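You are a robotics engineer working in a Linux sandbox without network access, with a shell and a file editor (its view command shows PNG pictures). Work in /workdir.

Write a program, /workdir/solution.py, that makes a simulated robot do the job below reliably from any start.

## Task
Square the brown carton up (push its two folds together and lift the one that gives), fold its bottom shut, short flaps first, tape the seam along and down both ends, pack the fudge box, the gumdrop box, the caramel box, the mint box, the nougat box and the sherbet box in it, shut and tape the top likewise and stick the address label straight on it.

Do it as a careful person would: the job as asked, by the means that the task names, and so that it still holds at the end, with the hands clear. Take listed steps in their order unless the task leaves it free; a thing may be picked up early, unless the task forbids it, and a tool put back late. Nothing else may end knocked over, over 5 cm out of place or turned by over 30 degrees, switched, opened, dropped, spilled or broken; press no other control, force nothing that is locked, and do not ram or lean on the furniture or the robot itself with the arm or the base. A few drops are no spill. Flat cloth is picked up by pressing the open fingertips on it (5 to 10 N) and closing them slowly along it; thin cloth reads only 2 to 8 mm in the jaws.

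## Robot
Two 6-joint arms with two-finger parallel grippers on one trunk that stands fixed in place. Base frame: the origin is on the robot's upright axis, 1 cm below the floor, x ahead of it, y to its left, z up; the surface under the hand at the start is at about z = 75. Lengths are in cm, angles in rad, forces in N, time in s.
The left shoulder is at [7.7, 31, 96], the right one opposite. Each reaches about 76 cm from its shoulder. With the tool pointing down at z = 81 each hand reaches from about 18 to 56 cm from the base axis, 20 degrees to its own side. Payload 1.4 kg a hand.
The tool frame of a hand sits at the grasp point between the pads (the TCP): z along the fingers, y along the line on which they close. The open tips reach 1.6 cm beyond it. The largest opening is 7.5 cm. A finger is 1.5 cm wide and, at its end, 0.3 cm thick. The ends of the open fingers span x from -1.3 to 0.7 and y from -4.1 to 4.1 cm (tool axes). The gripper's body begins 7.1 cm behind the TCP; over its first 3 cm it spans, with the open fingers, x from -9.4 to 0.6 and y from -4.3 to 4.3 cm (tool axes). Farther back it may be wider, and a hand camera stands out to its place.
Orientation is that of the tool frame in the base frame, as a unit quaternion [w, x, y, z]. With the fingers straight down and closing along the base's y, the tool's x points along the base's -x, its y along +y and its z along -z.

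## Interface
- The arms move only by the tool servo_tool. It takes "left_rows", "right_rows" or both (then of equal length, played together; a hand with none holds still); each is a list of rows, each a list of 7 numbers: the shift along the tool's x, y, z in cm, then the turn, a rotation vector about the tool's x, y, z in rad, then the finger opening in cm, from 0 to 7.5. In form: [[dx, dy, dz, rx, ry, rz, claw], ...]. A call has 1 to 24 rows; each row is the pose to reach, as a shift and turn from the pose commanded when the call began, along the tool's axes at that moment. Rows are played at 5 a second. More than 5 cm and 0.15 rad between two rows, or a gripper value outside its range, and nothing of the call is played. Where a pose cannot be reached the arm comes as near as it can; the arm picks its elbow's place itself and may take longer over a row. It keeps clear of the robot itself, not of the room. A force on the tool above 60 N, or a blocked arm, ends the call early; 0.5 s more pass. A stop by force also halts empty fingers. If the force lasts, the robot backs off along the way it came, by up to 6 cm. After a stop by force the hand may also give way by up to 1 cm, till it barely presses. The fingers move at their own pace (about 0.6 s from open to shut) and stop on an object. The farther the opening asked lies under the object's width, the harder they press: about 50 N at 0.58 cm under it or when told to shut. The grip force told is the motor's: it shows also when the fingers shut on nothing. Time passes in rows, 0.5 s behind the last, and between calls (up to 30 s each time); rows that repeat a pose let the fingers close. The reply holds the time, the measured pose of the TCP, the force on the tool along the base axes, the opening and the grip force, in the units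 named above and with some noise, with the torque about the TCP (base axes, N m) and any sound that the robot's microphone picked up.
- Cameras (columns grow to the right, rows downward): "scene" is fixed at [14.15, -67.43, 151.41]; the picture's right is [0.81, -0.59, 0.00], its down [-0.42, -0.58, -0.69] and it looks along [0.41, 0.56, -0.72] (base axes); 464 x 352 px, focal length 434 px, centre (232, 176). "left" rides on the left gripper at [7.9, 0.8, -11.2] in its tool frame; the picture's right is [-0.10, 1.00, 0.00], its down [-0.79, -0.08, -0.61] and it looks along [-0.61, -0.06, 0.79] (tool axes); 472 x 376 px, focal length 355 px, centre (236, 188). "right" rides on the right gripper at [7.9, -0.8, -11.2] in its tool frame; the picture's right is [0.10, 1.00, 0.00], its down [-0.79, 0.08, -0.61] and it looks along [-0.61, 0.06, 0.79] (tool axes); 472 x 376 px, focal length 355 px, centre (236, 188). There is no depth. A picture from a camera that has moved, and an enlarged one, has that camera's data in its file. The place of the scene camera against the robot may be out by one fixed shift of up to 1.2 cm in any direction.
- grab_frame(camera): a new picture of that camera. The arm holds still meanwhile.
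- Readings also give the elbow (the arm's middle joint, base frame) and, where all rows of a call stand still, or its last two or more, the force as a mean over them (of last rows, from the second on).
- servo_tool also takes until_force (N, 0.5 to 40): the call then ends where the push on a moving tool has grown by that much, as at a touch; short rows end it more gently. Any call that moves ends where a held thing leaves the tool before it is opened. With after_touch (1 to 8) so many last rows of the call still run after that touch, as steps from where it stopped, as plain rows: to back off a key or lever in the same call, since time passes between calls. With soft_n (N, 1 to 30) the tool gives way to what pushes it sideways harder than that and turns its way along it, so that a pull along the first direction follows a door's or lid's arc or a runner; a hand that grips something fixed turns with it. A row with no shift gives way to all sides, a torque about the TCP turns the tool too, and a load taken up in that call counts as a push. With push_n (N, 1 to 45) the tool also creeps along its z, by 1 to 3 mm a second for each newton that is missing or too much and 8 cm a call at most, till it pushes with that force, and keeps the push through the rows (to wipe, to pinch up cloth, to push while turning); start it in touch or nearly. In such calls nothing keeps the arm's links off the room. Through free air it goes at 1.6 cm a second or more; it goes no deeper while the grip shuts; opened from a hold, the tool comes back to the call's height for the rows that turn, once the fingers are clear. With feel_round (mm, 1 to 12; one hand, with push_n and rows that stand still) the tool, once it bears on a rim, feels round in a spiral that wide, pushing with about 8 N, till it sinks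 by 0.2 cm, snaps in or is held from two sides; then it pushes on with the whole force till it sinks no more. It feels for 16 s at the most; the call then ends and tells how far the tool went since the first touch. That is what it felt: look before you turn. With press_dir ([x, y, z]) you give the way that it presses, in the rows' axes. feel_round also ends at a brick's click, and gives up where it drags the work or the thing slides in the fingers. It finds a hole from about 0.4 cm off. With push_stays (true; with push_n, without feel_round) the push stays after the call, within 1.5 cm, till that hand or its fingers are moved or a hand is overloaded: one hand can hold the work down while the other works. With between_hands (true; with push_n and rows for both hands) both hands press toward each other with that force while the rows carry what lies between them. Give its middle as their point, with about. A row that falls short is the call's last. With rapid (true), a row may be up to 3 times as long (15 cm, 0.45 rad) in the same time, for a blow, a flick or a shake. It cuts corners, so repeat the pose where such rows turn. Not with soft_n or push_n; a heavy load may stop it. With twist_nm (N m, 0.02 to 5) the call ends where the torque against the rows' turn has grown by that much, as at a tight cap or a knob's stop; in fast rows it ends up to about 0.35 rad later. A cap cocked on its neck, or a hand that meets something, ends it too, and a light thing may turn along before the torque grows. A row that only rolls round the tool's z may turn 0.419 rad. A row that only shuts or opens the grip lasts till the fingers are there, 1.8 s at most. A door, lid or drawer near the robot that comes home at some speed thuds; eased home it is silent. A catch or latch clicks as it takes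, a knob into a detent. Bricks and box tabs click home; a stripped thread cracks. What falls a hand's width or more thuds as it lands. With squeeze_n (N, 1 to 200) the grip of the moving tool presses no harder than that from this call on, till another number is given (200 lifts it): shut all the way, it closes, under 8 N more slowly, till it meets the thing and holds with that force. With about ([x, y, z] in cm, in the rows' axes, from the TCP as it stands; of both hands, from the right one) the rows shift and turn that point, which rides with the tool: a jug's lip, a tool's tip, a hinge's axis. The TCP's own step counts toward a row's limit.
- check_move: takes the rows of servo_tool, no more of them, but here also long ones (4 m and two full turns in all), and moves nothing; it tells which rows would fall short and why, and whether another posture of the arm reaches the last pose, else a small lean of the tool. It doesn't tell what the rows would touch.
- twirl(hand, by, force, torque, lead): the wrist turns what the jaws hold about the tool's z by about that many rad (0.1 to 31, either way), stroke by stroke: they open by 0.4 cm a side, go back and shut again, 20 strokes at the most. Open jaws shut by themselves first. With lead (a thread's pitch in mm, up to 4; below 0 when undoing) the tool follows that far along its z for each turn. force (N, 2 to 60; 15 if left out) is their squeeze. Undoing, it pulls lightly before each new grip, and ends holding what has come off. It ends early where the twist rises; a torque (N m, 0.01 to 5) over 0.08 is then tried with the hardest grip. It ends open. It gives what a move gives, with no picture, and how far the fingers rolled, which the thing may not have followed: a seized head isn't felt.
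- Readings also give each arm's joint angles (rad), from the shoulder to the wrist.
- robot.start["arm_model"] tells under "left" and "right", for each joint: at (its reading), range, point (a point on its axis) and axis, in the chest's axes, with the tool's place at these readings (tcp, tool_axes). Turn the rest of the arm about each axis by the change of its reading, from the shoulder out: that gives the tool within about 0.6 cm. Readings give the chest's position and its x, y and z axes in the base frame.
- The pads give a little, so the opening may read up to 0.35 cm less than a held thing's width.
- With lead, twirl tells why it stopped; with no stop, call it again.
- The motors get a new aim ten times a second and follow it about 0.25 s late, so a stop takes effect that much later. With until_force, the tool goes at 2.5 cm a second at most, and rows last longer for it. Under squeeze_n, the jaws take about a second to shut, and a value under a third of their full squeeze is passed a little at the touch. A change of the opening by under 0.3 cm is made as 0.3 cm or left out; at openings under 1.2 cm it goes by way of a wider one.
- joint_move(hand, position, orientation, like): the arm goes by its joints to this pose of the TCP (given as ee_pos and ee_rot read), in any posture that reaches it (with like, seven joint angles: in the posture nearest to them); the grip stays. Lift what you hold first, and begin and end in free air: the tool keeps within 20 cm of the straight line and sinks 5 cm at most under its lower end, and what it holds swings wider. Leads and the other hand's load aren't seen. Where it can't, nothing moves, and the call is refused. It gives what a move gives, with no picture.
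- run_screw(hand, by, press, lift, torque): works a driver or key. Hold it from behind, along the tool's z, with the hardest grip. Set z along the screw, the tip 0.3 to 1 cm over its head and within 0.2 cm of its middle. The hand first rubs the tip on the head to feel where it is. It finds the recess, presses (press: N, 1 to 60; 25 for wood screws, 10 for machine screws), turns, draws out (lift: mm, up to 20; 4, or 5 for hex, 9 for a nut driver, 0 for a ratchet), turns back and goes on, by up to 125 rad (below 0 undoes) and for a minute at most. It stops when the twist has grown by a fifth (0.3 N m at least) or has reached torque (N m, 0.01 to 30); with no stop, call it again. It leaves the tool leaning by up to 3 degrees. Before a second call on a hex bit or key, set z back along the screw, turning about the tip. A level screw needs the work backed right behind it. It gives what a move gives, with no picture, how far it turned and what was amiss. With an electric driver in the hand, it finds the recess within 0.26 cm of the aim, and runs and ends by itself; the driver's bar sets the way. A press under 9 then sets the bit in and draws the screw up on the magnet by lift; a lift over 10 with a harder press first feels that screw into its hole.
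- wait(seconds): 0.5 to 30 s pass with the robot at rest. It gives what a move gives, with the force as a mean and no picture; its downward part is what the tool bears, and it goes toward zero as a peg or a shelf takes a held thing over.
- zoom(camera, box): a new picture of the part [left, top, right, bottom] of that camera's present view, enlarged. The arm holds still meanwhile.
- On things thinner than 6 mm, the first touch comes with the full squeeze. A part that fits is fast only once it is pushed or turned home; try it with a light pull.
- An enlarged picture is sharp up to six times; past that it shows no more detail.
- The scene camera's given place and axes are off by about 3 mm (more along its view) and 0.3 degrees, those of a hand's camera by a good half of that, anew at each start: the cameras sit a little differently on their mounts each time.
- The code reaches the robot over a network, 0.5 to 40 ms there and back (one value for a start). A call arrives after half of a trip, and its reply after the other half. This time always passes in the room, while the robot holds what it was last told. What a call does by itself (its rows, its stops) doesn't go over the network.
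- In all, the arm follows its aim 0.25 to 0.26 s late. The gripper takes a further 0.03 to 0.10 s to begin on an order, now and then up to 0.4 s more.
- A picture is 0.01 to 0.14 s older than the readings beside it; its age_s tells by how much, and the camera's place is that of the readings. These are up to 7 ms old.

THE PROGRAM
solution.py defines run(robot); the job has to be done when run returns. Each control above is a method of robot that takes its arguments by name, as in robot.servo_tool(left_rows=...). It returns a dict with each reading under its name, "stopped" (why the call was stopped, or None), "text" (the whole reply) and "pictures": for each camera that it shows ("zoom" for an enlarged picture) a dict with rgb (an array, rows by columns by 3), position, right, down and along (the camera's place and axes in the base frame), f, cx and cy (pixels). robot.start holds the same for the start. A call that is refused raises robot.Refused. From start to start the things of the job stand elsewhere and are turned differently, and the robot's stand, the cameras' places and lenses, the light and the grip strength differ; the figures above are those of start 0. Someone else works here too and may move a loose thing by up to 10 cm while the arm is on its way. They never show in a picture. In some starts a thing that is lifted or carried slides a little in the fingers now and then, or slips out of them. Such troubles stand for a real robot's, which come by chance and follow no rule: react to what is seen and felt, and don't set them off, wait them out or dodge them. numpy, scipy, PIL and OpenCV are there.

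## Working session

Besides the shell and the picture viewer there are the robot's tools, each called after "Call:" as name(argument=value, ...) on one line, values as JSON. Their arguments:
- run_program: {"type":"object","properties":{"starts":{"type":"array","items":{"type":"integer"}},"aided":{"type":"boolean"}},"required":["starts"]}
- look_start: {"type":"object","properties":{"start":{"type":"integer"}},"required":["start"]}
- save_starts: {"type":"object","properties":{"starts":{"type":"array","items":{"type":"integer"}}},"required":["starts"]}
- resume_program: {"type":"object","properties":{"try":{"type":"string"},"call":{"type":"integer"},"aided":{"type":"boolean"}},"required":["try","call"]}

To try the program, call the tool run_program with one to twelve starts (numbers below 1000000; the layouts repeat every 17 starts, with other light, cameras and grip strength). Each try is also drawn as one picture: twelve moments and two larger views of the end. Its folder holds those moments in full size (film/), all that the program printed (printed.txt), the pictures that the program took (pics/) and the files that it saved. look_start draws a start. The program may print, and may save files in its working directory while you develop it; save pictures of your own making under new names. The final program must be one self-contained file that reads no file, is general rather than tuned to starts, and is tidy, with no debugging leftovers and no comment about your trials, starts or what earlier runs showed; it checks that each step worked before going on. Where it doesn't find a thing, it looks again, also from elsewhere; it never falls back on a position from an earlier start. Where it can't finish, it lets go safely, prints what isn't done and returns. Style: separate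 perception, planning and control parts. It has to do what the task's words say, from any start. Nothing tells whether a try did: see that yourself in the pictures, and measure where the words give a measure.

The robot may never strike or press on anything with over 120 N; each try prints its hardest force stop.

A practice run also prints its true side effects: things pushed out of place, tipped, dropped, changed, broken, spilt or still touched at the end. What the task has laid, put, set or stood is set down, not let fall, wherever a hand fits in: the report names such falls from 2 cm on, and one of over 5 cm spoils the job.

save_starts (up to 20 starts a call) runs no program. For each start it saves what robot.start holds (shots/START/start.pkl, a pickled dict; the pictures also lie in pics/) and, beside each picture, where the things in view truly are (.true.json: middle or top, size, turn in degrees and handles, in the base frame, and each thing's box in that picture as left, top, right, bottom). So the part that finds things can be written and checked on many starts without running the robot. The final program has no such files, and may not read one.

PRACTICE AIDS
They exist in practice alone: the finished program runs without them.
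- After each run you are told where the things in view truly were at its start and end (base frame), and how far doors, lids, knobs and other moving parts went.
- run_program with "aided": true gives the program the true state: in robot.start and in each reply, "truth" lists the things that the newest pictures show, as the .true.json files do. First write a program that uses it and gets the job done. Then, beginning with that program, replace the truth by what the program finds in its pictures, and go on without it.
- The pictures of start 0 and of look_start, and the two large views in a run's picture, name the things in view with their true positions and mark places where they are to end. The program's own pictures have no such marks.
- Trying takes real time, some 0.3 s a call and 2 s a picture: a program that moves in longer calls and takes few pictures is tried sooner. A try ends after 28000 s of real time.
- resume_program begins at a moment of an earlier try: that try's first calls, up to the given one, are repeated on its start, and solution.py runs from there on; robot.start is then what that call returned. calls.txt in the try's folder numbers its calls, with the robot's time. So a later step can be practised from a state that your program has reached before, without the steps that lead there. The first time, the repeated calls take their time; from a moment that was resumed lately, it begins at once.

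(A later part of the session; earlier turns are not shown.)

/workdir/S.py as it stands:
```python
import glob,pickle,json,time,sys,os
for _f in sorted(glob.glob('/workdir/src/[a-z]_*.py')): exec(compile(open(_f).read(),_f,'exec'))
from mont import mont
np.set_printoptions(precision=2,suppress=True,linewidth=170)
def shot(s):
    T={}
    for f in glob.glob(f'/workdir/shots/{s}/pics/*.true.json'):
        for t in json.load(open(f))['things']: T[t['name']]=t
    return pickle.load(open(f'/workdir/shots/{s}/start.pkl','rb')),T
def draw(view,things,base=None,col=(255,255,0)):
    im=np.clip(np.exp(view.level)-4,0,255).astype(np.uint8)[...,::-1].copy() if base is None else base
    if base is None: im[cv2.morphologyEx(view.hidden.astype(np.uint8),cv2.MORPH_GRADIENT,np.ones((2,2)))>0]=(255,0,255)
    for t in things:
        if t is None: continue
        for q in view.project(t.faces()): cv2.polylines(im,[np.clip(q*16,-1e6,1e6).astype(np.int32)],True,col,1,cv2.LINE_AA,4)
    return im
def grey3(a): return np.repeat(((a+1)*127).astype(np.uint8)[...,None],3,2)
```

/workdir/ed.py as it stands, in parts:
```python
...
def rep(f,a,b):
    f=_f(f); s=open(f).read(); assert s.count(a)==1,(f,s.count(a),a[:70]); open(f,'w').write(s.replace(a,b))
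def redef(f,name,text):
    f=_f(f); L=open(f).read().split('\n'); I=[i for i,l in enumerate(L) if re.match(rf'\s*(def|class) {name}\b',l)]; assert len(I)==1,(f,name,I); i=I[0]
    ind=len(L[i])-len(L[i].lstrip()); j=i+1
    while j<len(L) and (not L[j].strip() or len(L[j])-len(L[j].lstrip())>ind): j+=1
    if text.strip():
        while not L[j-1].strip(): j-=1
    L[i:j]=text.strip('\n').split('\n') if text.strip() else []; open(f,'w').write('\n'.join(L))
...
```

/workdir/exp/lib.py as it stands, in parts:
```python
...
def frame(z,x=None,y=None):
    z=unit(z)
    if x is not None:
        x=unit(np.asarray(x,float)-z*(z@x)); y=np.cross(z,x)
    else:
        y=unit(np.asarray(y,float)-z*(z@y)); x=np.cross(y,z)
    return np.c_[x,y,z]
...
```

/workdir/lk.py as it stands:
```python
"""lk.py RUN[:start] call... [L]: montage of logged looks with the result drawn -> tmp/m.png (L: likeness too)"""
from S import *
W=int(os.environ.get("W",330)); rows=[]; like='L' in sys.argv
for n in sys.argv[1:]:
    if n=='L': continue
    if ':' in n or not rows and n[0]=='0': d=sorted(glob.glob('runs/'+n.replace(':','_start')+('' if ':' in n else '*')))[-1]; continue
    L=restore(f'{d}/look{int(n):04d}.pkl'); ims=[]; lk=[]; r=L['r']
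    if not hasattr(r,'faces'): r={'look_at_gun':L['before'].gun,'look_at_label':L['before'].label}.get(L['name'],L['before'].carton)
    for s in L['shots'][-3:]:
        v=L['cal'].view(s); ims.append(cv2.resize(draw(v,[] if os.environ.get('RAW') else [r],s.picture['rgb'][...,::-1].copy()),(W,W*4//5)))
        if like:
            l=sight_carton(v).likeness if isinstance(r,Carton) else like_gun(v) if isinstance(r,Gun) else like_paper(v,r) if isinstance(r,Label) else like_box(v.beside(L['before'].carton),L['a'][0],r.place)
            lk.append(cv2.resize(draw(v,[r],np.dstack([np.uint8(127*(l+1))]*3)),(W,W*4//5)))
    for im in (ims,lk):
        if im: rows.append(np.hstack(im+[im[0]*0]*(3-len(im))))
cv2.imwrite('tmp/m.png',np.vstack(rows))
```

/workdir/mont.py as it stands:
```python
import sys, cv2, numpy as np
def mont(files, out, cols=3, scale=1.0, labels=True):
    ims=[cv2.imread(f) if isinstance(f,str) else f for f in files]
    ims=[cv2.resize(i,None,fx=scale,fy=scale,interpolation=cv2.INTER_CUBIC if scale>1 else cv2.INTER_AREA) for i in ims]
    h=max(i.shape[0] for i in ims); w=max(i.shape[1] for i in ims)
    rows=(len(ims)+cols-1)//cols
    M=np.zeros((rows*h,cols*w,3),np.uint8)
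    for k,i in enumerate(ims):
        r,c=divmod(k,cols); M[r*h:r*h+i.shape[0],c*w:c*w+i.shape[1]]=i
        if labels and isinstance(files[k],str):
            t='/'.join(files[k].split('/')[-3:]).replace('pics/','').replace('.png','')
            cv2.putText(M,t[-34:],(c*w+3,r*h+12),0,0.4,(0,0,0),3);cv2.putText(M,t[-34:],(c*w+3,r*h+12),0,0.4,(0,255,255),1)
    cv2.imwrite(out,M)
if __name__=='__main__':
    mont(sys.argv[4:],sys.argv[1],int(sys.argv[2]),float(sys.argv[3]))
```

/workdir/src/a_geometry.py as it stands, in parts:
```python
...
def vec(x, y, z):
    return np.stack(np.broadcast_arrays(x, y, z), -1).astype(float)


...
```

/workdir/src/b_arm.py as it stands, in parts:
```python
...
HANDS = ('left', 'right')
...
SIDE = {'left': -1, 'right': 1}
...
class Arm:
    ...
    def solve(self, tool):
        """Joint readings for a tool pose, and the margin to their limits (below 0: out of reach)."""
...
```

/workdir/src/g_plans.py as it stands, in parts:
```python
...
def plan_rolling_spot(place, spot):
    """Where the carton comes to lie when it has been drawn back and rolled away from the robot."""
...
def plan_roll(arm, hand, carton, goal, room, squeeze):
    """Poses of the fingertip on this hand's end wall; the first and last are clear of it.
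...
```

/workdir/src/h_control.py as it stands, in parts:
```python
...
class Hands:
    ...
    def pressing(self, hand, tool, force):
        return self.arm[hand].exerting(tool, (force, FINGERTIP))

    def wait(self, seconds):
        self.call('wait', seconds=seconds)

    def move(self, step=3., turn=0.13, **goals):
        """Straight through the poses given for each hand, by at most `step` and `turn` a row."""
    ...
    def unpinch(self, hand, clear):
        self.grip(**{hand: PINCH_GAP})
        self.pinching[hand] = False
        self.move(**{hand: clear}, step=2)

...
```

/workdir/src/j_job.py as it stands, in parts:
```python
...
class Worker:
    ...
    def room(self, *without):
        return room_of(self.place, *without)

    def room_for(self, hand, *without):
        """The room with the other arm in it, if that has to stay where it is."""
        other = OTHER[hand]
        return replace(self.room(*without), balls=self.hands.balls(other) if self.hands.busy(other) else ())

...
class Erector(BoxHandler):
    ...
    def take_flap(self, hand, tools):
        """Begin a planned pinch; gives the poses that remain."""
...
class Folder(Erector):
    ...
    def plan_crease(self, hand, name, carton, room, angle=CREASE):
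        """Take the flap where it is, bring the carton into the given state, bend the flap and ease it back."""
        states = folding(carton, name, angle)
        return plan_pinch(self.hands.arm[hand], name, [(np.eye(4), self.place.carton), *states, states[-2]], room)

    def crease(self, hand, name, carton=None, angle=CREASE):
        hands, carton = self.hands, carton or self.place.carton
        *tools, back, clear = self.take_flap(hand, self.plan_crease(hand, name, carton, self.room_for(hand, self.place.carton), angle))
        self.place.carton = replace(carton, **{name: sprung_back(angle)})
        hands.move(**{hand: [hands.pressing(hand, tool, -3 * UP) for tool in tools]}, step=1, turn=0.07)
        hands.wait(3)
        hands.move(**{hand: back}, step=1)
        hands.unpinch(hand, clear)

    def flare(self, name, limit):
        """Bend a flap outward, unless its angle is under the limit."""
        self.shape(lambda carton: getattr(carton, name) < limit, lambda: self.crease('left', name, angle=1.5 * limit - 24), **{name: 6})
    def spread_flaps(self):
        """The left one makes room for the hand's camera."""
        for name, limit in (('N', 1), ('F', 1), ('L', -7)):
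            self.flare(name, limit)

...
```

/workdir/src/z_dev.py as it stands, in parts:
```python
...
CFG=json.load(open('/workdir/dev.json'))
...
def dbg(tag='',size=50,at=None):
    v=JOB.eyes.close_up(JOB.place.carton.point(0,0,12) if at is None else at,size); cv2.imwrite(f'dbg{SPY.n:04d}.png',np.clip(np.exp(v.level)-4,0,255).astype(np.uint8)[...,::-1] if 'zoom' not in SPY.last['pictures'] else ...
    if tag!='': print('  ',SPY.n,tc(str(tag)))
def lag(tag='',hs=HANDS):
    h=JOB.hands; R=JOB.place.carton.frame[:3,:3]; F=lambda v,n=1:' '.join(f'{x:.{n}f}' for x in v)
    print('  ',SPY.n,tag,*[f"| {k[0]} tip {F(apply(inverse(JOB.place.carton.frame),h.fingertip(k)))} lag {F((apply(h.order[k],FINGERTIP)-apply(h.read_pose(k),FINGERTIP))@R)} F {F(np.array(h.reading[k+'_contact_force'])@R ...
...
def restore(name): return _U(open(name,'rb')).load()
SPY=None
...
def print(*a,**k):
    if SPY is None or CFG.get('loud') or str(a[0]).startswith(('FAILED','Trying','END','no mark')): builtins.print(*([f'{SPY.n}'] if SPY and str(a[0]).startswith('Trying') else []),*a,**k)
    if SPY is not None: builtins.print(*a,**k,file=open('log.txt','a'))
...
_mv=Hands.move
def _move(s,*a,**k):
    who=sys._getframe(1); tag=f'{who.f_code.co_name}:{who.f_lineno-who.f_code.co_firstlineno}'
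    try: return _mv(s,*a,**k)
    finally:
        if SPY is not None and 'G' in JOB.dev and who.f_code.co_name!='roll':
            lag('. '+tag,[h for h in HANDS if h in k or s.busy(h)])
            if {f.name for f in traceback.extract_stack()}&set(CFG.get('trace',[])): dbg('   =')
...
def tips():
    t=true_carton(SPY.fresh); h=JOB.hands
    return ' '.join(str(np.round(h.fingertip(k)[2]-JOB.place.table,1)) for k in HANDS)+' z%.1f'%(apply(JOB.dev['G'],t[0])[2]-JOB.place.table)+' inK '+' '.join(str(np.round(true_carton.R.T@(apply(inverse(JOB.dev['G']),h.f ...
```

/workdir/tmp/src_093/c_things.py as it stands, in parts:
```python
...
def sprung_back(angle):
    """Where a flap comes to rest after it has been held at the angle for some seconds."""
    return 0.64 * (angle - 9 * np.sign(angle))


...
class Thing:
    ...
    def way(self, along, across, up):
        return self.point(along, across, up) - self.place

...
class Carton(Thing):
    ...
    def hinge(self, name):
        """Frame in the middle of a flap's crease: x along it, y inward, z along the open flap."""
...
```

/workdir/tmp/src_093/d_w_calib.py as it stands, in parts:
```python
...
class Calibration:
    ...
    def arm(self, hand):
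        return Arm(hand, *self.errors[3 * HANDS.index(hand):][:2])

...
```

```bash
cd /workdir && sed -n '/^#7/,$p' runs/094_start9/log.txt | cut -c1-190 | head -50; echo; sed -n '/^#7/,$p' runs/094_start12/log.txt | cut -c1-190 | head -12; ./show plan_roll plan_rolling_spot look_at_carton
```

```text
#7 tape the botto @457 3s
   461 . take_between_tips:11 | l tip -12.8 -4.0 13.2 lag 0.6 -0.0 0.8 F -5 0 0 g0.0 | r tip 12.7 -4.1 13.9 lag -0.4 0.1 0.1 F 4 0 -0 g0.0
   462 . roll_over:5 | l tip -12.7 -3.9 13.4 lag 3.5 0.0 5.1 F -10 0 0 g0.0 | r tip 12.3 -4.1 13.8 lag -3.1 0.1 0.3 F 9 -0 -1 g0.0
   465 . roll_over:6 | l tip -11.9 13.9 18.9 lag 0.5 0.1 -5.8 F -7 -0 11 g0.0 | r tip 8.8 8.8 19.1 lag -2.5 -0.9 -6.9 F 4 -2 12 g0.0
   466 . roll_over:8 | l tip -15.1 4.5 13.8 lag -0.1 0.1 -1.7 F 0 -1 1 g0.0 | r tip 14.9 4.3 11.9 lag 0.4 0.4 0.3 F -2 -2 0 g0.0
  471 see(44.6,-8.4,-34) c91 N89 R90 F90 L96 | T(44.4,-8.5,-33) t0 c90 bb90 fb90 lb98 rb92
   474 . take_between_tips:11 | l tip -0.1 8.8 14.8 lag 0.1 -0.0 0.2 F 4 2 -2 g0.0 | r tip -0.3 -9.0 14.7 lag 0.3 0.3 0.3 F 0 -2 2 g0.0
   475    = T(44.4,-8.6,-33) t0 c90 bb90 bt3 fb90 lb98 rb92
   476 . slide_standing:6 | l tip 4.9 5.9 14.8 lag -1.6 -3.2 0.5 F 0 7 -0 g0.0 | r tip 1.9 -11.3 15.1 lag 0.5 0.5 0.5 F 0 -6 0 g0.0
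   477    = T(46.0,-12.5,-43) t0 c90 bb90 bt3 fb90 lb98 rb92
   478 . slide_standing:9 | l tip -0.1 8.7 14.8 lag -1.0 -3.3 0.5 F -3 4 2 g0.0 | r tip -0.1 -8.8 15.1 lag 0.3 0.6 0.5 F 2 -4 -1 g0.0
   479    = T(45.9,-12.5,-43) t0 c90 bb90 bt3 fb90 lb98 rb92
   480 . slide_standing:10 | l tip -0.1 11.8 14.9 lag 0.0 0.0 0.1 F -5 -3 0 g0.0 | r tip -0.3 -11.8 14.9 lag 0.0 0.0 0.2 F 2 3 -0 g0.0
   481    = T(45.9,-12.6,-43) t0 c90 bb90 bt3 fb90 lb98 rb91
  486 see(46.0,-12.7,-44) c91 N89 R90 F90 L96 | T(45.9,-12.6,-43) t0 c90 bb90 bt3 fb90 lb98 rb91
   489 . take_between_tips:11 | l tip -12.8 -4.0 13.3 lag 0.5 -0.0 0.7 F -3 0 -0 g0.0 | r tip 12.7 -4.0 13.8 lag -0.4 0.0 0.2 F 6 1 -1 g0.0
   490 . roll_over:5 | l tip -12.7 -3.9 13.4 lag 3.5 0.1 5.1 F -10 0 -1 g0.0 | r tip 12.3 -4.0 13.8 lag -3.0 0.1 0.2 F 5 -0 1 g0.0
   493 . roll_over:6 | l tip -12.0 14.5 18.4 lag 0.5 -0.2 -5.3 F -6 -1 11 g0.0 | r tip 8.6 9.6 19.0 lag -2.5 -1.4 -6.9 F 1 -2 12 g0.0
   494 . roll_over:8 | l tip -15.1 4.6 13.5 lag -0.1 0.1 -1.3 F 0 0 0 g0.0 | r tip 14.9 4.6 12.5 lag 0.4 0.1 -0.3 F -3 -2 2 g0.0
  499 see(49.4,-3.0,-15) c90 N89 R90 F90 L96 | T(50.3,1.0,-12) t90 c90 bb90 bt3 fb90 lb97 rb90
   502 . take_between_tips:11 | l tip -0.0 8.9 14.8 lag 0.0 -0.2 0.2 F 1 1 2 g0.0 | r tip -0.1 -8.9 14.9 lag 0.1 0.1 0.2 F 3 -1 -1 g0.0
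   503    = T(50.2,0.6,-12) t89 c90 bb90 fb90 lb97 rb90
   504 . slide_standing:6 | l tip 2.5 -3.0 14.5 lag -1.7 -1.8 0.7 F -3 5 1 g0.0 | r tip -5.0 -17.6 15.3 lag 0.5 0.3 0.3 F -0 -3 -1 g0.0
   505    = T(47.7,-10.4,-38) t90 c90 bb90 fb90 lb97 rb90
   506 . slide_standing:9 | l tip -0.2 7.8 14.5 lag -0.4 -1.5 0.7 F 0 2 -0 g0.0 | r tip 0.0 -8.7 15.3 lag 0.2 0.4 0.2 F 2 -2 -1 g0.0
   507    = T(47.7,-10.5,-39) t90 c90 bb90 fb90 lb97 rb90
   508 . slide_standing:10 | l tip 0.4 12.8 14.9 lag -0.0 -0.0 0.1 F -1 -1 0 g0.0 | r tip -0.3 -11.9 14.9 lag 0.1 -0.0 0.1 F 1 2 -2 g0.0
   509    = T(47.7,-10.5,-39) t90 cnan bb90 bt3 fb90 lb97 rb90
  514 see(45.0,-14.3,-39) c90 N89 R90 F90 L96 | T(47.7,-10.5,-39) t90 c90 bb90 bt3 fb90 lb97 rb90
   517 . take_between_tips:11 | l tip -0.0 8.9 14.9 lag 0.0 -0.1 0.1 F 2 1 0 g0.0 | r tip 0.0 -8.8 14.9 lag -0.0 0.1 0.1 F -0 -2 2 g0.0
   518    = T(47.2,-11.2,-38) t87 c90 bb90 fb90 lb97 rb90
   519 . slide_standing:6 | l tip -0.3 9.7 14.5 lag -0.7 -2.3 0.8 F -4 3 0 g0.0 | r tip -0.8 -6.6 15.5 lag 0.2 0.5 0.1 F 2 -6 1 g0.0
   520    = T(47.3,-10.5,-39) t88 c90 bb90 fb90 ft2 lb97 rb90
   521 . slide_standing:9 | l tip -0.3 7.8 14.5 lag -0.2 -1.5 0.8 F -2 1 2 g0.0 | r tip 0.0 -8.6 15.5 lag 0.2 0.3 0.1 F 1 -3 -0 g0.0
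   522    = T(47.4,-10.4,-40) t89 c90 bb90 fb90 ft2 lb97 rb90
   523 . slide_standing:10 | l tip 0.5 12.9 14.9 lag 0.0 -0.0 0.2 F -5 -2 1 g0.0 | r tip -0.1 -11.9 14.9 lag -0.0 -0.0 0.1 F 1 1 -2 g0.0
   524    = T(47.4,-10.4,-41) t90 cnan bb90 fb90 lb97 rb90
  529 see(44.6,-14.0,-40) c89 N89 R90 F90 L96 | T(47.4,-10.4,-41) t90 c90 bb90 bt3 fb90 lb97 rb90
   532 . take_between_tips:11 | l tip -12.7 -4.0 13.4 lag 0.4 0.0 0.6 F -3 -0 1 g0.0 | r tip 12.6 -4.0 13.8 lag -0.4 0.0 0.2 F 4 1 -1 g0.0
   533 . roll_over:5 | l tip -9.9 -3.9 17.4 lag 0.2 0.1 0.7 F 0 0 -1 g0.0 | r tip 8.6 -4.1 14.6 lag 0.0 0.0 0.0 F 1 0 0 g0.0
   536 . roll_over:6 | l tip -10.9 16.9 13.6 lag 0.3 0.1 -0.6 F -3 -4 1 g0.0 | r tip 7.6 10.6 17.0 lag -1.2 -0.8 -4.7 F -1 -6 8 g0.0
   537 . roll_over:8 | l tip -15.4 4.6 11.7 lag 0.1 0.1 0.5 F 1 0 -1 g0.0 | r tip 13.5 5.8 17.0 lag 1.9 -1.1 -4.8 F -4 -2 7 g0.0
  542 see(54.1,-9.9,-32) c90 N89 R90 F90 L96 | T(56.4,-6.0,-31) t89 c90 bb90 fb90 ft2 lb97 rb90
FAILED lay the carton on its side 542 Trouble('it did not work in several tries') until:2139 < shape:2144 < lay_on_side:2587 < run:3072
   543 end T(56.4,-6.0,-31) t89 c90 bb90 fb90 ft2 lb97 rb90

#7 tape the botto @461 4s
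   465 . take_between_tips:11 | l tip -13.0 -4.0 13.2 lag 0.6 0.1 0.8 F -5 -1 -0 g0.0 | r tip 12.9 -3.9 13.9 lag -0.5 -0.1 0.1 F 6 0 -1 g0.0
   466 . roll_over:5 | l tip -13.0 -3.9 13.4 lag 3.5 -0.1 4.9 F -10 -0 -0 g0.0 | r tip 12.5 -4.0 13.9 lag -3.1 0.2 0.4 F 12 0 -1 g0.0
   469 . roll_over:6 | l tip -9.0 17.4 12.7 lag 1.5 -0.1 0.5 F -10 -1 2 g0.0 | r tip 14.8 8.7 12.7 lag -5.6 0.7 0.0 F 7 -6 1 g0.0
   470 . roll_over:8 | l tip -15.5 4.2 11.8 lag 0.2 0.4 0.5 F 0 3 -0 g0.0 | r tip 15.5 4.6 12.0 lag -0.1 -0.0 0.2 F -2 -3 -0 g0.0
  480 see(57.1,4.6,-57) c87 N90 R102 F89 L94 | T(57.0,4.6,-57) t0 c88 bb90 fb90 lb94 rb95
Trying again: there is no way to put a fingertip there
   481 . let_go:6 | l tip -12.2 -31.9 28.8 lag -0.0 0.0 0.0 F -0 1 -1 g0.0
   482 . draw_back:4 | l tip -13.7 -33.4 34.3 lag 0.0 0.1 0.1 F -3 2 -4 g0.0
   483 . let_go:6 | r tip 11.4 -27.5 22.8 lag 0.0 -0.0 0.2 F 2 1 -1 g0.0
   484 . draw_back:4 | r tip 14.4 -30.4 26.1 lag 0.0 -0.1 -0.1 F -3 1 0 g0.0
  489 see(57.1,4.6,-57) c88 N90 R102 F89 L94 | T(57.0,4.6,-57) t0 c88 bb90 fb90 lb94 rb95
# g_plans.py
def plan_roll(arm, hand, carton, goal, room, squeeze):
    """Poses of the fingertip on this hand's end wall; the first and last are clear of it.

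    The carton is tilted onto its far edge, drawn back, and laid over that edge at the goal. The left
    fingertip grips and turns with it until it is past its balance; the right one is a smooth pivot.
    """
    first, last = carton.frame @ shift(y=carton.width / 2 + CARD), goal.frame @ shift(y=-carton.top / 2)
    most, quality = (60, tip_grip) if hand == 'left' else (0, tip_glide)
    frames, rooms = [], []
    for tilt, part, out in [(0, 0, 3), (0, 0, 0), (10, 0, 0), *((tilt, 1, 0) for tilt in (10, 28, 44, 60, 75, 90)), (90, 1, 3)]:
        motion = blend(first, last, part) @ shift(z=-0.6 * (tilt > 10)) @ rot_x(-tilt) @ inverse(first)
        frames.append(motion @ carton.frame @ shift(SIDE[hand] * (carton.end + out), -4, 14) @ rot_x(max(0, tilt - most)))
        rooms.append(room.plus(Block(motion @ block.frame, block.half) for block in carton.blocks()))
    return plan_touch(arm, frames, rooms, -SIDE[hand] * squeeze * X, quality)
# g_plans.py
def plan_rolling_spot(place, spot):
    """Where the carton comes to lie when it has been drawn back and rolled away from the robot."""
    x, y, yaw = grid(np.arange(38, 56), np.arange(-10, 11, 2), np.arange(-85, -29, 5))
    goals = replace(spot, x=x, y=y, yaw=yaw, lying=True, other_end_shut=True)
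    ground = goals.patch((-12.5, 12.5), (-26, 9.5))
    space = np.min([distance_to([place.label, place.board], ground).min(1), PEDESTAL.distance(ground + 9 * UP).min(1),
                    place.inside_edges(goals.patch((-11, 11), (-9.5, -9))).min(1)], 0)
    merit = np.minimum(space, 2.5) - 0.03 * np.abs(yaw - spot.yaw + 18) - 0.1 * np.hypot(x - spot.x - 2, y - spot.y - 7)
    return goals.moved_to(goals.frame[merit.argmax()])
# i_eyes.py
    def look_at_carton(self, hands=HANDS, or_else=(), **spread):
        """Fit the carton anew; `spread` tells by how much its place and angles may differ from the belief.

        If the belief does not fit, the states `or_else` are tried as well.
        """
        belief, views = self.place.carton, []
        middle = belief.faces().reshape(-1, 3).mean(0)
        for wider in (1, 2, 4):
            for hand in hands:
                views += self.glance(hand, middle, np.add((34, 50), 2 * wider), views)
            sightings = [sight_carton(view) for view in views[-4:] + [self.close_up(middle, 44 + 6 * wider)]]
            for expected in (belief, *or_else):
                carton = fit_carton(expected, carton_spread(expected, spread, wider), sightings)
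                if carton:
                    self.place.carton = carton
                    return carton
        raise Trouble('the carton is not as it should be')
```

```bash
cd /workdir && export PYTHONPATH=$PYTHONPATH:. OMP_NUM_THREADS=1 OPENBLAS_NUM_THREADS=1; for s in 6 7 8 11 13 15; do echo "== $s"; sed -n '/^#7/,/^#8/p' runs/094_start$s/log.txt | grep -E 'roll_over:6|see' | cut -c1-170; done; cat > tmp/r3.py <<'E'
from S import *
import glob
for f in sorted(glob.glob('runs/094_*/mark7.pkl')):
    J=restore(f)[0]; c=J.place.carton; goal=plan_rolling_spot(J.place,J.spot); out=[]
    for h in HANDS:
        T=plan_roll(J.hands.arm[h],h,c,goal,J.room(c),8); w=c.way(-SIDE[h],0,0)
        out.append(f'{h[0]} {(w@T[1][:3,:3]).round(2)} z {(T[1][:3,2]@c.frame[:3,:3]).round(2)} m{J.hands.arm[h].solve(T)[1].min():.2f}')
    print(f[14:16],'(%.0f,%.0f,%.0f)->(%.0f,%.0f,%.0f)'%(c.x,c.y,c.yaw,goal.x,goal.y,goal.yaw),*out)
E
python tmp/r3.py
```

```text
== 6
  667 see(41.9,-6.6,-40) c89 N90 R97 F90 L96 | T(41.8,-6.5,-40) t0 c88 bb90 fb90 lb95 rb95
   674 . roll_over:6 | l tip -9.5 17.0 12.9 lag 1.2 -0.2 0.4 F -10 -4 2 g0.0 | r tip 14.9 10.8 12.7 lag -5.4 0.4 -0.0 F 6 -7 0 g0.0
  680 see(49.3,-0.3,-55) c89  | T(52.5,2.2,-55) t90 c88 
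== 7
  563 see(42.2,-6.2,-42) c88 N90 R97 F82 L95 | T(42.3,-6.5,-42) t0 c88 bb90 fb90 lb94 rb96
   570 . roll_over:6 | l tip -8.9 17.3 14.0 lag 1.0 -0.5 -0.9 F -10 -2 3 g0.0 | r tip 14.8 9.4 12.6 lag -5.5 0.6 0.1 F 5 -5 1 g0.0
  576 see(49.4,0.5,-60) c88  | T(53.2,2.0,-61) t90 c88 rb94
== 8
  605 see(42.2,-6.3,-41) c88 N90 R101 F90 L98 | T(42.0,-6.4,-41) t0 c88 bb90 fb90 lb98 rb96
   612 . roll_over:6 | l tip -9.0 17.4 13.7 lag 1.1 -0.4 -0.5 F -9 -1 2 g0.0 | r tip 14.6 9.3 12.4 lag -5.2 0.6 0.3 F 6 -6 0 g0.0
  618 see(49.1,0.0,-60) c88  | T(52.6,1.9,-61) t90 c88 lb97 rb95
== 11
  501 see(40.9,-6.2,-43) c88 N80 R92 F90 L93 | T(40.9,-6.2,-43) t0 c88 bb90 fb90 lb93 rb91
   508 . roll_over:6 | l tip -11.9 13.6 12.6 lag 1.8 1.1 1.5 F -9 -2 2 g0.0 | r tip 12.8 12.9 13.0 lag -4.7 -0.2 -0.5 F 4 -4 2 g0.0
  514 see(47.1,-0.3,-42) c88  | T(49.8,3.0,-42) t90 c88 
== 13
   441 . roll_over:6 | l tip -9.8 17.3 12.9 lag 1.0 -0.8 0.2 F -8 -1 1 g0.0 | r tip 14.1 9.8 12.3 lag -5.1 0.3 0.3 F 6 -6 1 g0.0
  447 see(48.5,-0.3,-63) c88  | T(52.2,1.6,-63) t90 c88 
== 15
   443 . roll_over:6 | l tip -8.8 17.3 12.7 lag 1.3 -0.3 0.6 F -9 -2 2 g0.0 | r tip 15.0 9.8 12.1 lag -5.2 0.6 0.6 F 3 -6 0 g0.0
  449 see(48.4,-0.1,-62) c90  | T(51.9,1.9,-62) t90 c89 bt5
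11 (42,-6,-33)->(47,0,-45) l [-0.03 -0.61  0.79] z [ 0.79  0.17 -0.59] m0.23 r [ 0.86 -0.24  0.45] z [-0.45  0.78 -0.44] m0.34
12 (43,-6,-38)->(49,0,-60) l [ 0.03 -0.61  0.79] z [ 0.79  0.16 -0.59] m0.32 r [ 0.86 -0.24  0.45] z [-0.45  0.78 -0.44] m0.40
13 (42,-6,-43)->(49,0,-60) l [ 0.12 -0.57  0.81] z [ 0.81 -0.01 -0.58] m0.23 r [0.87 0.01 0.48] z [-0.48  0.7  -0.53] m0.52
15 (41,-6,-42)->(49,0,-60) l [-0.03 -0.61  0.79] z [ 0.79  0.17 -0.59] m0.34 r [0.87 0.01 0.48] z [-0.48  0.7  -0.53] m0.50
6/ (41,-11,-43)->(49,0,-55) l [ 0.01 -0.69  0.73] z [ 0.73  0.09 -0.68] m0.37 r [0.87 0.01 0.48] z [-0.48  0.7  -0.53] m0.40
7/ (44,-6,-36)->(49,0,-60) l [ 0.03 -0.61  0.79] z [ 0.79  0.16 -0.59] m0.37 r [0.9  0.18 0.39] z [-0.39  0.71 -0.59] m0.44
8/ (46,-6,-24)->(49,0,-60) l [-0.27  0.53  0.81] z [ 0.81  0.09 -0.58] m0.31 r [ 0.88 -0.42  0.23] z [-0.23  0.85 -0.48] m0.15
9/ (46,-12,-44)->(49,-6,-60) l [ 0.03 -0.61  0.79] z [ 0.79  0.16 -0.59] m0.37 r [ 0.86 -0.24  0.45] z [-0.45  0.78 -0.44] m0.46
```

```bash
cd /workdir && export PYTHONPATH=$PYTHONPATH:. OMP_NUM_THREADS=1 OPENBLAS_NUM_THREADS=1; python - <<'E'
from ed import *
rep('z_',"""    try: return _mv(s,*a,**k)
""","""    if SPY is not None and who.f_code.co_name in CFG.get('split',[]):
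        hs=[h for h in HANDS if h in k]
        for i in range(len(np.reshape(k[hs[0]],(-1,4,4)))):
            _mv(s,*a,**{**k,**{h:np.reshape(k[h],(-1,4,4))[i] for h in hs}}); lag(f'. {tag}/{i}',hs); dbg('   =')
            with contextlib.suppress(Exception): print('        ',tips())
        return
    try: return _mv(s,*a,**k)
""")
redef('j_','crease','''    def crease(self, hand, name, carton=None, angle=CREASE):
        """The hand presses the carton down, the more so if it bends the flap outward and would tip it."""
        hands, carton = self.hands, carton or self.place.carton
        *tools, back, clear = self.take_flap(hand, self.plan_crease(hand, name, carton, self.room_for(hand, self.place.carton), angle))
        self.place.carton = replace(carton, **{name: sprung_back(angle)})
        forces = vec(0, np.array([0, 15, 22, 22, 22]) / carton.rim * (angle < 0), -8 if angle < 0 else -3) @ carton.hinge(name)[:3, :3].T
        hands.move(**{hand: [hands.pressing(hand, tool, force) for tool, force in zip(tools, forces)]}, step=1, turn=0.07)
        hands.wait(3)
        hands.move(**{hand: back}, step=1)
        hands.unpinch(hand, clear)
''')
rep('j_',"(('N', 1), ('F', 1), ('L', -7))","(('N', 3), ('F', 3), ('L', -7))")
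E
tail -4 src/z_dev.py; echo '{"split":["roll_over"],"until":10}' > dev.json; ./build
```

```text
    t=true_carton(SPY.fresh); h=JOB.hands
    return ' '.join(str(np.round(h.fingertip(k)[2]-JOB.place.table,1)) for k in HANDS)+' z%.1f'%(apply(JOB.dev['G'],t[0])[2]-JOB.place.table)+' inK '+' '.join(str(np.round(true_carton.R.T@(apply(inverse(JOB.dev['G']),h.fingertip(k))-t[0]),1)) for k in HANDS)
```

Call:
resume_program(try="094_start12", call=461, aided=true)

```text
start 12: the program ran to its end; ended at 936 s after 59 calls; force stops 0; side effects: none; picture: runs/095_start12/film.png
truly, at the start (base frame, cm): brown carton middle [34.1, -14.7, 74.4], turned -96.0 degrees; fudge box middle [34.0, 10.4, 75.9], turned 105.0 degrees; brown carton inside top [29.7, -14.2, 83.1], turned -96.0 degrees; gumdrop box middle [49.0, 21.6, 75.6], turned -122.0 degrees; caramel box middle [59.3, -8.4, 75.8], turned -159.0 degrees; mint box middle [60.1, 9.9, 75.3], turned -52.0 degrees; nougat box middle [27.5, 20.9, 75.6], turned 156.0 degrees; sherbet box middle [51.2, 4.9, 75.7], turned 179.0 degrees; address label middle [48.0, -51.9, 81.7], turned -96.0 degrees; brown carton left wall middle [34.5, -11.2, 75.1], turned to 2.0 degrees (shut 90.0, open 0.0); brown carton back wall middle [32.2, -31.5, 75.4], turned to 178.0 degrees (shut 90.0, open 0.0); brown carton front top flap middle [43.5, -15.7, 74.4], turned to 0.0 degrees (shut 90.0, open 0.0); brown carton front bottom flap middle [24.8, -13.6, 74.4], turned to 0.0 degrees (shut 90.0, open 0.0); brown carton left top flap middle [43.5, -12.2, 75.1], turned to 0.0 degrees (shut 90.0, open 0.0); brown carton left bottom flap middle [25.6, -10.2, 75.1], turned to 0.0 degrees (shut 90.0, open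 0.0); brown carton back top flap middle [41.5, -32.6, 75.4], turned to 0.0 degrees (shut 90.0, open 0.0)
truly, at the end (base frame, cm): brown carton middle [43.8, 12.6, 79.4], turned -32.0 degrees; fudge box middle [34.7, 36.4, 75.9], turned 102.0 degrees; brown carton inside top [39.1, 5.2, 75.0], turned -32.0 degrees; gumdrop box middle [47.6, 25.8, 75.6], turned -95.0 degrees; caramel box middle [62.1, 16.7, 75.8], turned -96.0 degrees; mint box middle [56.9, 25.6, 75.3], turned -98.0 degrees; nougat box middle [44.9, 34.7, 75.6], turned -83.0 degrees; sherbet box middle [55.7, 34.7, 75.7], turned -84.0 degrees; address label middle [48.0, -51.9, 81.7], turned -96.0 degrees; brown carton back top flap middle [35.1, -2.4, 88.8], turned to 1.0 degrees (shut 90.0, open 0.0); brown carton left top flap middle [29.0, 11.6, 88.4], turned to -1.3 degrees (shut 90.0, open 0.0); brown carton front top flap middle [44.0, 12.9, 88.8], turned to -5.4 degrees (shut 90.0, open 0.0); brown carton left wall middle [29.1, 11.6, 79.4], turned to 87.7 degrees (shut 90.0, open 0.0); brown carton back wall middle [35.0, -2.4, 79.4], turned to 92.3 degrees (shut 90.0, open 0.0); brown carton right top flap middle [49.7, -1.5, 88.4], turned to -0.1 degrees (shut 90.0, open 0.0); brown carton left bottom flap middle [32.8, 9.4, 74.8], turned to 90.7 degrees (shut 90.0, open 0.0)
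truly, parts that move: brown carton left wall turns from 90 (shut) to 0 (open) degrees: 2 at the start, 2 to 135 on the way, 87.7 at the end; brown carton back wall turns from 90 (shut) to 0 (open) degrees: 178 at the start, 45 to 178 on the way, 92.3 at the end; brown carton front top flap turns from 90 (shut) to 0 (open) degrees: 0 at the start, -23.5 to 2.4 on the way, -5.4 at the end; brown carton front bottom flap turns from 90 (shut) to 0 (open) degrees: 0 at the start, -14 to 90.4 on the way, 90.3 at the end; brown carton left top flap turns from 90 (shut) to 0 (open) degrees: 0 at the start, -6.6 to 0.8 on the way, -1.3 at the end; brown carton left bottom flap turns from 90 (shut) to 0 (open) degrees: 0 at the start, -0.8 to 157.3 on the way, 90.7 at the end; brown carton back top flap turns from 90 (shut) to 0 (open) degrees: 0 at the start, -0.8 to 2.3 on the way, 1 at the end; brown carton back bottom flap turns from 90 (shut) to 0 (open) degrees: 0 at the start, -23.9 to 90.4 on the way, 90.3 at the end
```

```bash
cd /workdir; cut -c1-170 runs/095_start12/log.txt; python3 mont.py tmp/m.png 5 0.6 $(ls runs/095_start12/dbg*.png | head -10)
```

```text
   465 . take_between_tips:11 | l tip -13.0 -4.1 13.1 lag 0.6 0.1 0.9 F -4 1 0 g0.0 | r tip 12.9 -3.9 13.9 lag -0.5 -0.1 0.1 F 5 1 -1 g0.0
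   466 . roll_over:5/0 | l tip -12.9 -4.0 13.3 lag 3.5 -0.1 5.0 F -9 -1 0 g0.0 | r tip 12.5 -4.0 13.9 lag -3.0 0.2 0.5 F 11 1 1 g0.0
   467    = T(42.5,-6.1,-36) t0 c88 fb90 lb94 rb95
         13.3 13.9 z13.7 inK [-12.8   3.7   0.4] [12.7  4.7 -0.2]
   468 . roll_over:6/0 | l tip -13.0 -1.5 15.4 lag 3.6 0.6 4.9 F -6 -2 -1 g0.0 | r tip 12.4 -1.2 16.1 lag -3.1 0.2 0.4 F 8 -0 0 g0.0
   469    = T(44.0,-3.9,-35) t10 c88 fb90 lb94 rb95
         15.4 16.1 z15.0 inK [-12.8   3.8   0.3] [12.7  4.9 -0.2]
   470 . roll_over:6/1 | l tip -18.7 -4.5 14.9 lag 3.6 -0.3 5.1 F -4 3 -1 g0.0 | r tip 5.3 -13.6 16.0 lag -3.2 -0.1 0.6 F 11 -2 -1 g0.0
   471    = T(35.6,-6.9,-57) t7 c88 fb90 lb94 rb95
         14.9 16.0 z14.7 inK [-12.8   4.1   0.3] [12.9  5.3 -0.8]
   472 . roll_over:6/2 | l tip -16.6 0.2 16.9 lag 3.0 0.6 3.3 F -10 1 -1 g0.0 | r tip 7.5 -8.6 18.3 lag -3.7 0.0 0.1 F 4 -4 1 g0.0
   473    = T(40.1,-4.6,-56) t19 c88 fb90 lb94 rb95
         16.9 18.3 z15.8 inK [-12.9   4.1   0.3] [12.7  5.3 -0.8]
   474 . roll_over:6/3 | l tip -14.4 4.9 17.8 lag 2.2 0.7 1.9 F -10 1 -2 g0.0 | r tip 9.7 -3.6 19.3 lag -4.3 -0.0 -0.3 F 6 -5 1 g0.0
   475    = T(44.6,-2.4,-57) t29 c88 fb90 lb94 rb95
         17.8 19.3 z16.0 inK [-12.9   4.3   0.4] [12.6  5.2 -0.8]
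   476 . roll_over:6/4 | l tip -12.2 9.9 17.9 lag 1.4 0.2 0.4 F -11 0 2 g0.0 | r tip 11.8 1.3 18.7 lag -4.9 0.1 -0.6 F 7 -5 3 g0.0
   477    = T(49.0,-0.2,-57) t44 c88 fb90 lb94 rb95
         17.9 18.7 z15.2 inK [-12.9   4.3   0.5] [12.5  5.1  0.1]
   478 . roll_over:6/5 | l tip -10.3 14.2 15.8 lag 1.3 -0.3 0.5 F -9 1 0 g0.0 | r tip 13.4 5.0 15.0 lag -5.1 0.8 0.9 F 6 -5 0 g0.0
   479    = T(50.7,0.9,-58) t83 c88 fb90 lb94 rb95
         15.8 15.0 z11.1 inK [-12.9   4.    0.5] [12.5  4.8  0.9]
   480 . roll_over:6/6 | l tip -8.8 17.6 12.9 lag 1.3 -0.4 0.3 F -9 -2 1 g0.0 | r tip 15.0 8.9 13.6 lag -5.7 0.5 -0.9 F 7 -5 2 g0.0
   481    = T(53.8,2.2,-57) t90 c88 fb90 lb94 rb95
         12.9 13.6 z8.9 inK [-12.9   4.1   0.5] [12.5  4.7  0.8]
   482 . roll_over:8/0 | l tip -12.6 4.3 12.2 lag 0.3 0.2 0.1 F -0 1 1 g0.0 | r tip 13.3 5.1 13.0 lag -0.9 -0.5 -0.7 F -1 -2 1 g0.0
   483    = T(53.8,2.3,-57) t90 c88 
         12.2 13.0 z8.9 inK [-13.1   3.4   0.4] [12.9  4.1  0.8]
   484 . roll_over:8/1 | l tip -15.6 4.2 11.9 lag 0.2 0.3 0.3 F 0 4 -1 g0.0 | r tip 15.4 4.7 12.0 lag -0.1 -0.1 0.2 F -2 -2 2 g0.0
   485    = T(53.7,2.5,-57) t90 c88 
         11.9 12.0 z8.9 inK [-15.7   3.1   0.3] [15.2  3.1  1.4]
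  490 see(49.8,0.8,-57) c89  | T(53.7,2.5,-57) t90 c88 
#8 lay the carton @490 2s
   495 . tip_upright:11 | l tip 1.1 -4.5 21.4 lag 0.2 0.2 0.4 F -2 -1 -2 g6.0
   496 . tip_upright:13 | l tip 1.3 -5.5 19.9 lag 0.0 0.2 0.2 F -1 -0 0 g2.0
   500 . tip_upright:15 | l tip -10.0 4.3 16.7 lag -0.7 0.7 -1.3 F 0 -0 7 g0.3
   502 . unpinch:3 | l tip 1.1 8.6 20.2 lag 0.1 0.1 0.1 F -2 -1 -3 g4.5
  507 see(42.7,4.1,-28) c89 F-3 | T(43.0,3.8,-29) t0 c88 ft-5
#9 stand it on it @507 2s
   509 . take_flap:6 | l tip -12.4 -1.7 14.7 lag 0.2 0.0 0.0 F 1 -0 1 g4.5
   511 . crease:6 | l tip -16.4 -1.3 12.4 lag -0.5 0.7 -1.2 F 2 0 3 g0.3
   513 . crease:8 | l tip -15.0 -1.6 13.7 lag 0.7 0.0 0.6 F -2 1 -0 g0.3
   515 . unpinch:3 | l tip -16.8 -1.6 19.0 lag 0.2 0.0 -0.1 F 0 -0 -1 g4.5
  520 see(40.0,5.0,-32) c89 F-5 L-29 | T(39.9,5.0,-32) t0 c88 ft-5
#10 spread the top @520 2s
```

View /workdir/tmp/m.png

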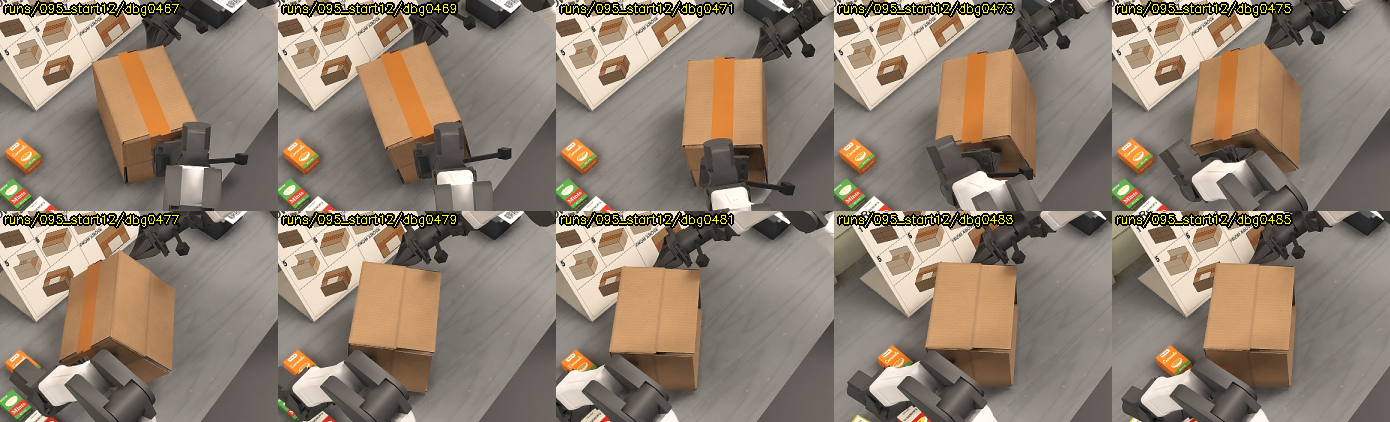

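```bash
cd /workdir && export PYTHONPATH=$PYTHONPATH:. OMP_NUM_THREADS=1 OPENBLAS_NUM_THREADS=1; W=520 python lk.py 095:12 520; cat src/d_vision.py | sed -n 95,230p; ./show fit_carton carton_spread sight_carton like_card
```

```text
    `likeness` gives for each pixel how much it looks like the thing: from -1, over 0 where the
    picture cannot tell, to 1.
    """

    def __init__(self, view, likeness):
        self.view = view
        self.likeness = np.where(view.hidden, np.maximum(likeness, 0), likeness).astype(np.float32)

    def attend(self, points, slack):
        """Prepare to score guesses that lie within `slack` of the points."""
        view = self.view
        self.density = view.focal / norm(points.mean(0) - place_of(view.frame))
        pixels = view.project(points)
        low = np.clip(pixels.min(0) - slack * self.density, 0, view.size - 1)
        high = np.clip(pixels.max(0) + slack * self.density, low + 1, view.size)
        step = max(1., np.sqrt(np.prod(high - low) / 1500))
        spots = np.stack(grid(np.arange(low[0], high[0], step), np.arange(low[1], high[1], step)), -1)
        spots += np.random.default_rng(0).uniform(-0.5, 0.5, spots.shape) * step
        self.rays = view.rays(spots)
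        self.gains = view.sample(cv2.GaussianBlur(self.likeness, (0, 0), step / 4), spots) * (step / self.density) ** 2
        slopes = [cv2.Sobel(view.level, cv2.CV_32F, *order, scale=1 / 8) for order in ((1, 0), (0, 1))]
        reach = max(1, int(0.2 * self.density))
        self.edges = np.stack([cv2.GaussianBlur(
            cv2.dilate(ramp(np.abs(slopes[0] * np.float32(cos(angle)) + slopes[1] * np.float32(sin(angle))).max(-1),
                            0.015, 0.06) * ~view.hidden, np.ones((2 * reach + 1,) * 2)), (0, 0), reach)
            for angle in range(0, 180, 30)]) - 0.3 * ~view.hidden

    def score(self, faces):
        """For each guess: the area of likeness that it covers, and the length of edges that it explains."""
        seen = apply(inverse(self.view.frame), faces)
        area = (beyond_outline(seen, self.rays) < 0) @ self.gains
        starts = seen.reshape(len(seen), -1, 1, 3)
        runs = np.roll(seen, -1, -2).reshape(starts.shape) - starts
        points = starts + runs * np.linspace(0.1, 0.9, 5)[:, None]
        pixels = self.view.pixels(points)
        ways = pixels[:, :, 3:4] - pixels[:, :, 2:3]
        bins = np.rint(np.arctan2(ways[..., 0], -ways[..., 1]) * 6 / np.pi).astype(int) % 6
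        index = np.clip(np.rint(pixels), 0, self.view.size - 1).astype(int)
        shown = self.view.shows(pixels) & ~covered(seen, points.reshape(len(seen), -1, 3)).reshape(pixels.shape[:-1])
        length = (self.edges[bins, index[..., 1], index[..., 0]] * shown * norm(ways)).sum((1, 2)) / self.density
        return area + 0.3 * length

    def contour(self, near=None, most=250):
        """Rays along the border of what looks like the thing, where nothing hides it."""
        inside = (self.likeness > 0).astype(np.uint8)
        inside = cv2.morphologyEx(inside, cv2.MORPH_OPEN, np.ones((3, 3)))
        border = (inside > cv2.erode(inside, np.ones((3, 3)))) & (cv2.erode(self.likeness, np.ones((5, 5))) < -0.4)
        pixels = np.argwhere(border & ~self.view.hidden)[:, ::-1]
        smooth = cv2.GaussianBlur(self.likeness, (0, 0), 1.)
        slope = np.stack([self.view.sample(cv2.Sobel(smooth, cv2.CV_32F, *order, scale=1 / 8), pixels)
                          for order in ((1, 0), (0, 1))], -1)
        depth = np.clip(self.view.sample(smooth, pixels) / (norm(slope) + 1e-6), -2, 2)
        rays = self.view.rays(pixels - depth[:, None] * unit(slope))
        if near is not None:
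            faces, slack = near
            seen = apply(inverse(self.view.frame), faces)
            rays = rays[np.abs(beyond_outline(seen, rays)) * norm(seen).mean() < slack]
        return rays[::len(rays) // most + 1]


def varied(thing, names, values):
    return replace(thing, **dict(zip(names, np.moveaxis(values, -1, 0))))


def search(thing, spread, sightings, rounds=12, crowd=120):
    """Vary the fields named in `spread` until the thing fits the sightings; gives it and its score."""
    names, sigma = list(spread), np.array(list(spread.values()), float)
    start = np.array([getattr(thing, name) for name in names], float)
    for sighting in sightings:
        sighting.attend(thing.faces().reshape(-1, 3), 3 + 2 * spread.get('x', 0))

    def scores(guesses):
        faces = varied(thing, names, guesses).faces()
        return sum(sighting.score(faces) for sighting in sightings) - 0.1 * norm((guesses - start) / sigma) ** 2

    dice = np.random.default_rng(0)
    guesses = np.vstack([start, start + sigma * dice.normal(size=(3 * crowd, len(names)))])
    values = scores(guesses)
    for reach in np.geomspace(0.7, 0.06, rounds):
        best = np.argsort(-values)[:crowd // 8]
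        steps = dice.standard_t(2, size=(crowd, len(names))) * (dice.random((crowd, len(names))) < 0.5)
        first, second, third = guesses[dice.choice(best, (3, crowd))]
        fresh = first + 0.5 * (second - third) * dice.random((crowd, 1)) + 0.6 * reach * sigma * steps
        fresh = np.clip(fresh, start - 3 * sigma, start + 3 * sigma)
        guesses, values = np.vstack([guesses[best], fresh]), np.r_[values[best], scores(fresh)]
    return varied(thing, names, guesses[values.argmax()]), values.max()


def refine(thing, spread, sightings):
    """Lay the outline of a nearly placed thing onto its contours."""
    names, sigma = list(spread), np.array(list(spread.values()), float)
    start = np.array([getattr(thing, name) for name in names], float)
    contours = [(inverse(sighting.view.frame), sighting.contour((thing.faces(), 1.))) for sighting in sightings]

    def misses(steps):
        faces = varied(thing, names, start + sigma * steps).faces()
        seen = [apply(camera, faces) for camera, _ in contours]
        return np.concatenate([beyond_outline(faces, rays) * norm(faces).mean() / 0.15
                               for faces, (_, rays) in zip(seen, contours)])

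    return varied(thing, names, start + sigma * robust_fit(misses, len(names)))


def robust_fit(misses, count, scales=(2, 1, 1, 1)):
    """Gauss-Newton steps for values of unit spread; misses far beyond the present scale count little."""
    values = np.zeros(count)
    for scale in scales:
        miss = misses(values)
        slopes = np.stack([misses(values + 0.01 * step) - miss for step in np.eye(count)], -1) / 0.01
        weighted = slopes.T * 0.2 / (scale ** 2 + miss ** 2)
        values = values - np.linalg.solve(weighted @ slopes + np.eye(count), weighted @ miss + values)
    return values


def agreement(thing, sighting):
    """The share of the thing's visible outline that looks like it, and the share of it that is visible."""
    view, corners = sighting.view, thing.faces().reshape(-1, 3)
    pixels = np.clip(view.project(corners), -view.size, 2 * view.size)
    spots = np.stack(grid(*np.linspace(pixels.min(0), pixels.max(0), 40).T), -1)
    spots = spots[beyond_outline(apply(inverse(view.frame), thing.faces()), view.rays(spots)) < 0]
    likeness = view.sample(sighting.likeness, spots) * view.shows(spots)
    return (likeness > 0).sum() / max(1, (likeness != 0).sum()), (likeness != 0).sum() / max(1, len(spots))


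def misfit(thing, sighting):
    """Beside the outline, how many pixels contradict it (unlike the thing inside, or like it outside), and how many tell."""
    view, likeness = sighting.view, sighting.likeness[::3, ::3]
    seen = apply(inverse(view.frame), thing.faces())
    inside = beyond_outline(seen, view.rays(view.lattice(3)).reshape(-1, 3)).reshape(likeness.shape) < 0
    inside = cv2.morphologyEx(inside.astype(np.uint8), cv2.MORPH_CLOSE, np.ones((5, 5)))
    depth = np.subtract(*(cv2.distanceTransform(mask, cv2.DIST_L2, 3) for mask in (inside, 1 - inside)))
    likeness = likeness * (np.abs(np.abs(depth) * 3 * np.percentile(norm(seen), 20) / view.focal - 1.4) < 0.7)
    return (likeness * np.sign(depth) < -0.5).sum(), (np.abs(likeness) > 0.5).sum()


# e_find.py
def fit_carton(expected, spread, sightings):
    """The carton that fits the sightings best, or None if they contradict even that one's outline."""
    carton, _ = search(expected, spread, sightings, rounds=6 + 2 * len(spread))
    carton = refine(carton, {name: min(sigma, 0.5 if name in ('x', 'y') else 2) for name, sigma in spread.items()}, sightings)
    match, visible = np.transpose([agreement(carton, sighting) for sighting in sightings])
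    against, telling = np.sum([misfit(carton, sighting) for sighting in sightings], 0)
    if visible.sum() < 0.3 or match @ visible < 0.75 * visible.sum() or against > 0.09 * telling:
        return None
    if carton.lying and carton.other_end_shut and stands_bottom_up(carton, [sighting.view for sighting in sightings]):
        return None
    return replace(carton, N=min(carton.N, 90), F=min(carton.F, 90))
# e_find.py
def carton_spread(expected, given, wider):
    """By how much each measure may be off. Once a fit has failed, every flap is in doubt."""
    spread = dict(x=1.5, y=1.5, yaw=4, corner=0.05 if expected.other_end_shut else 3.5)
    if not expected.lying:
        spread.update({name: 2 * wider for name in FLAPS if wider > 1 or (name in 'NF' and getattr(expected, name) < 15)})
    return {name: sigma * wider for name, sigma in {**spread, **given}.items()}
# e_find.py
def sight_carton(view):
    """Dark pixels, as in the carton's inside or on the robot, have no tint to go by, and a deep brown may be tape."""
    likeness = np.maximum(like_tint(view, view.brown, 0.13), np.minimum(like_tint(view, view.brown, 0.3, 1.5, 4), 0))
    return Sighting(view, likeness * ramp(view.light, 3.6, 4.1))
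```

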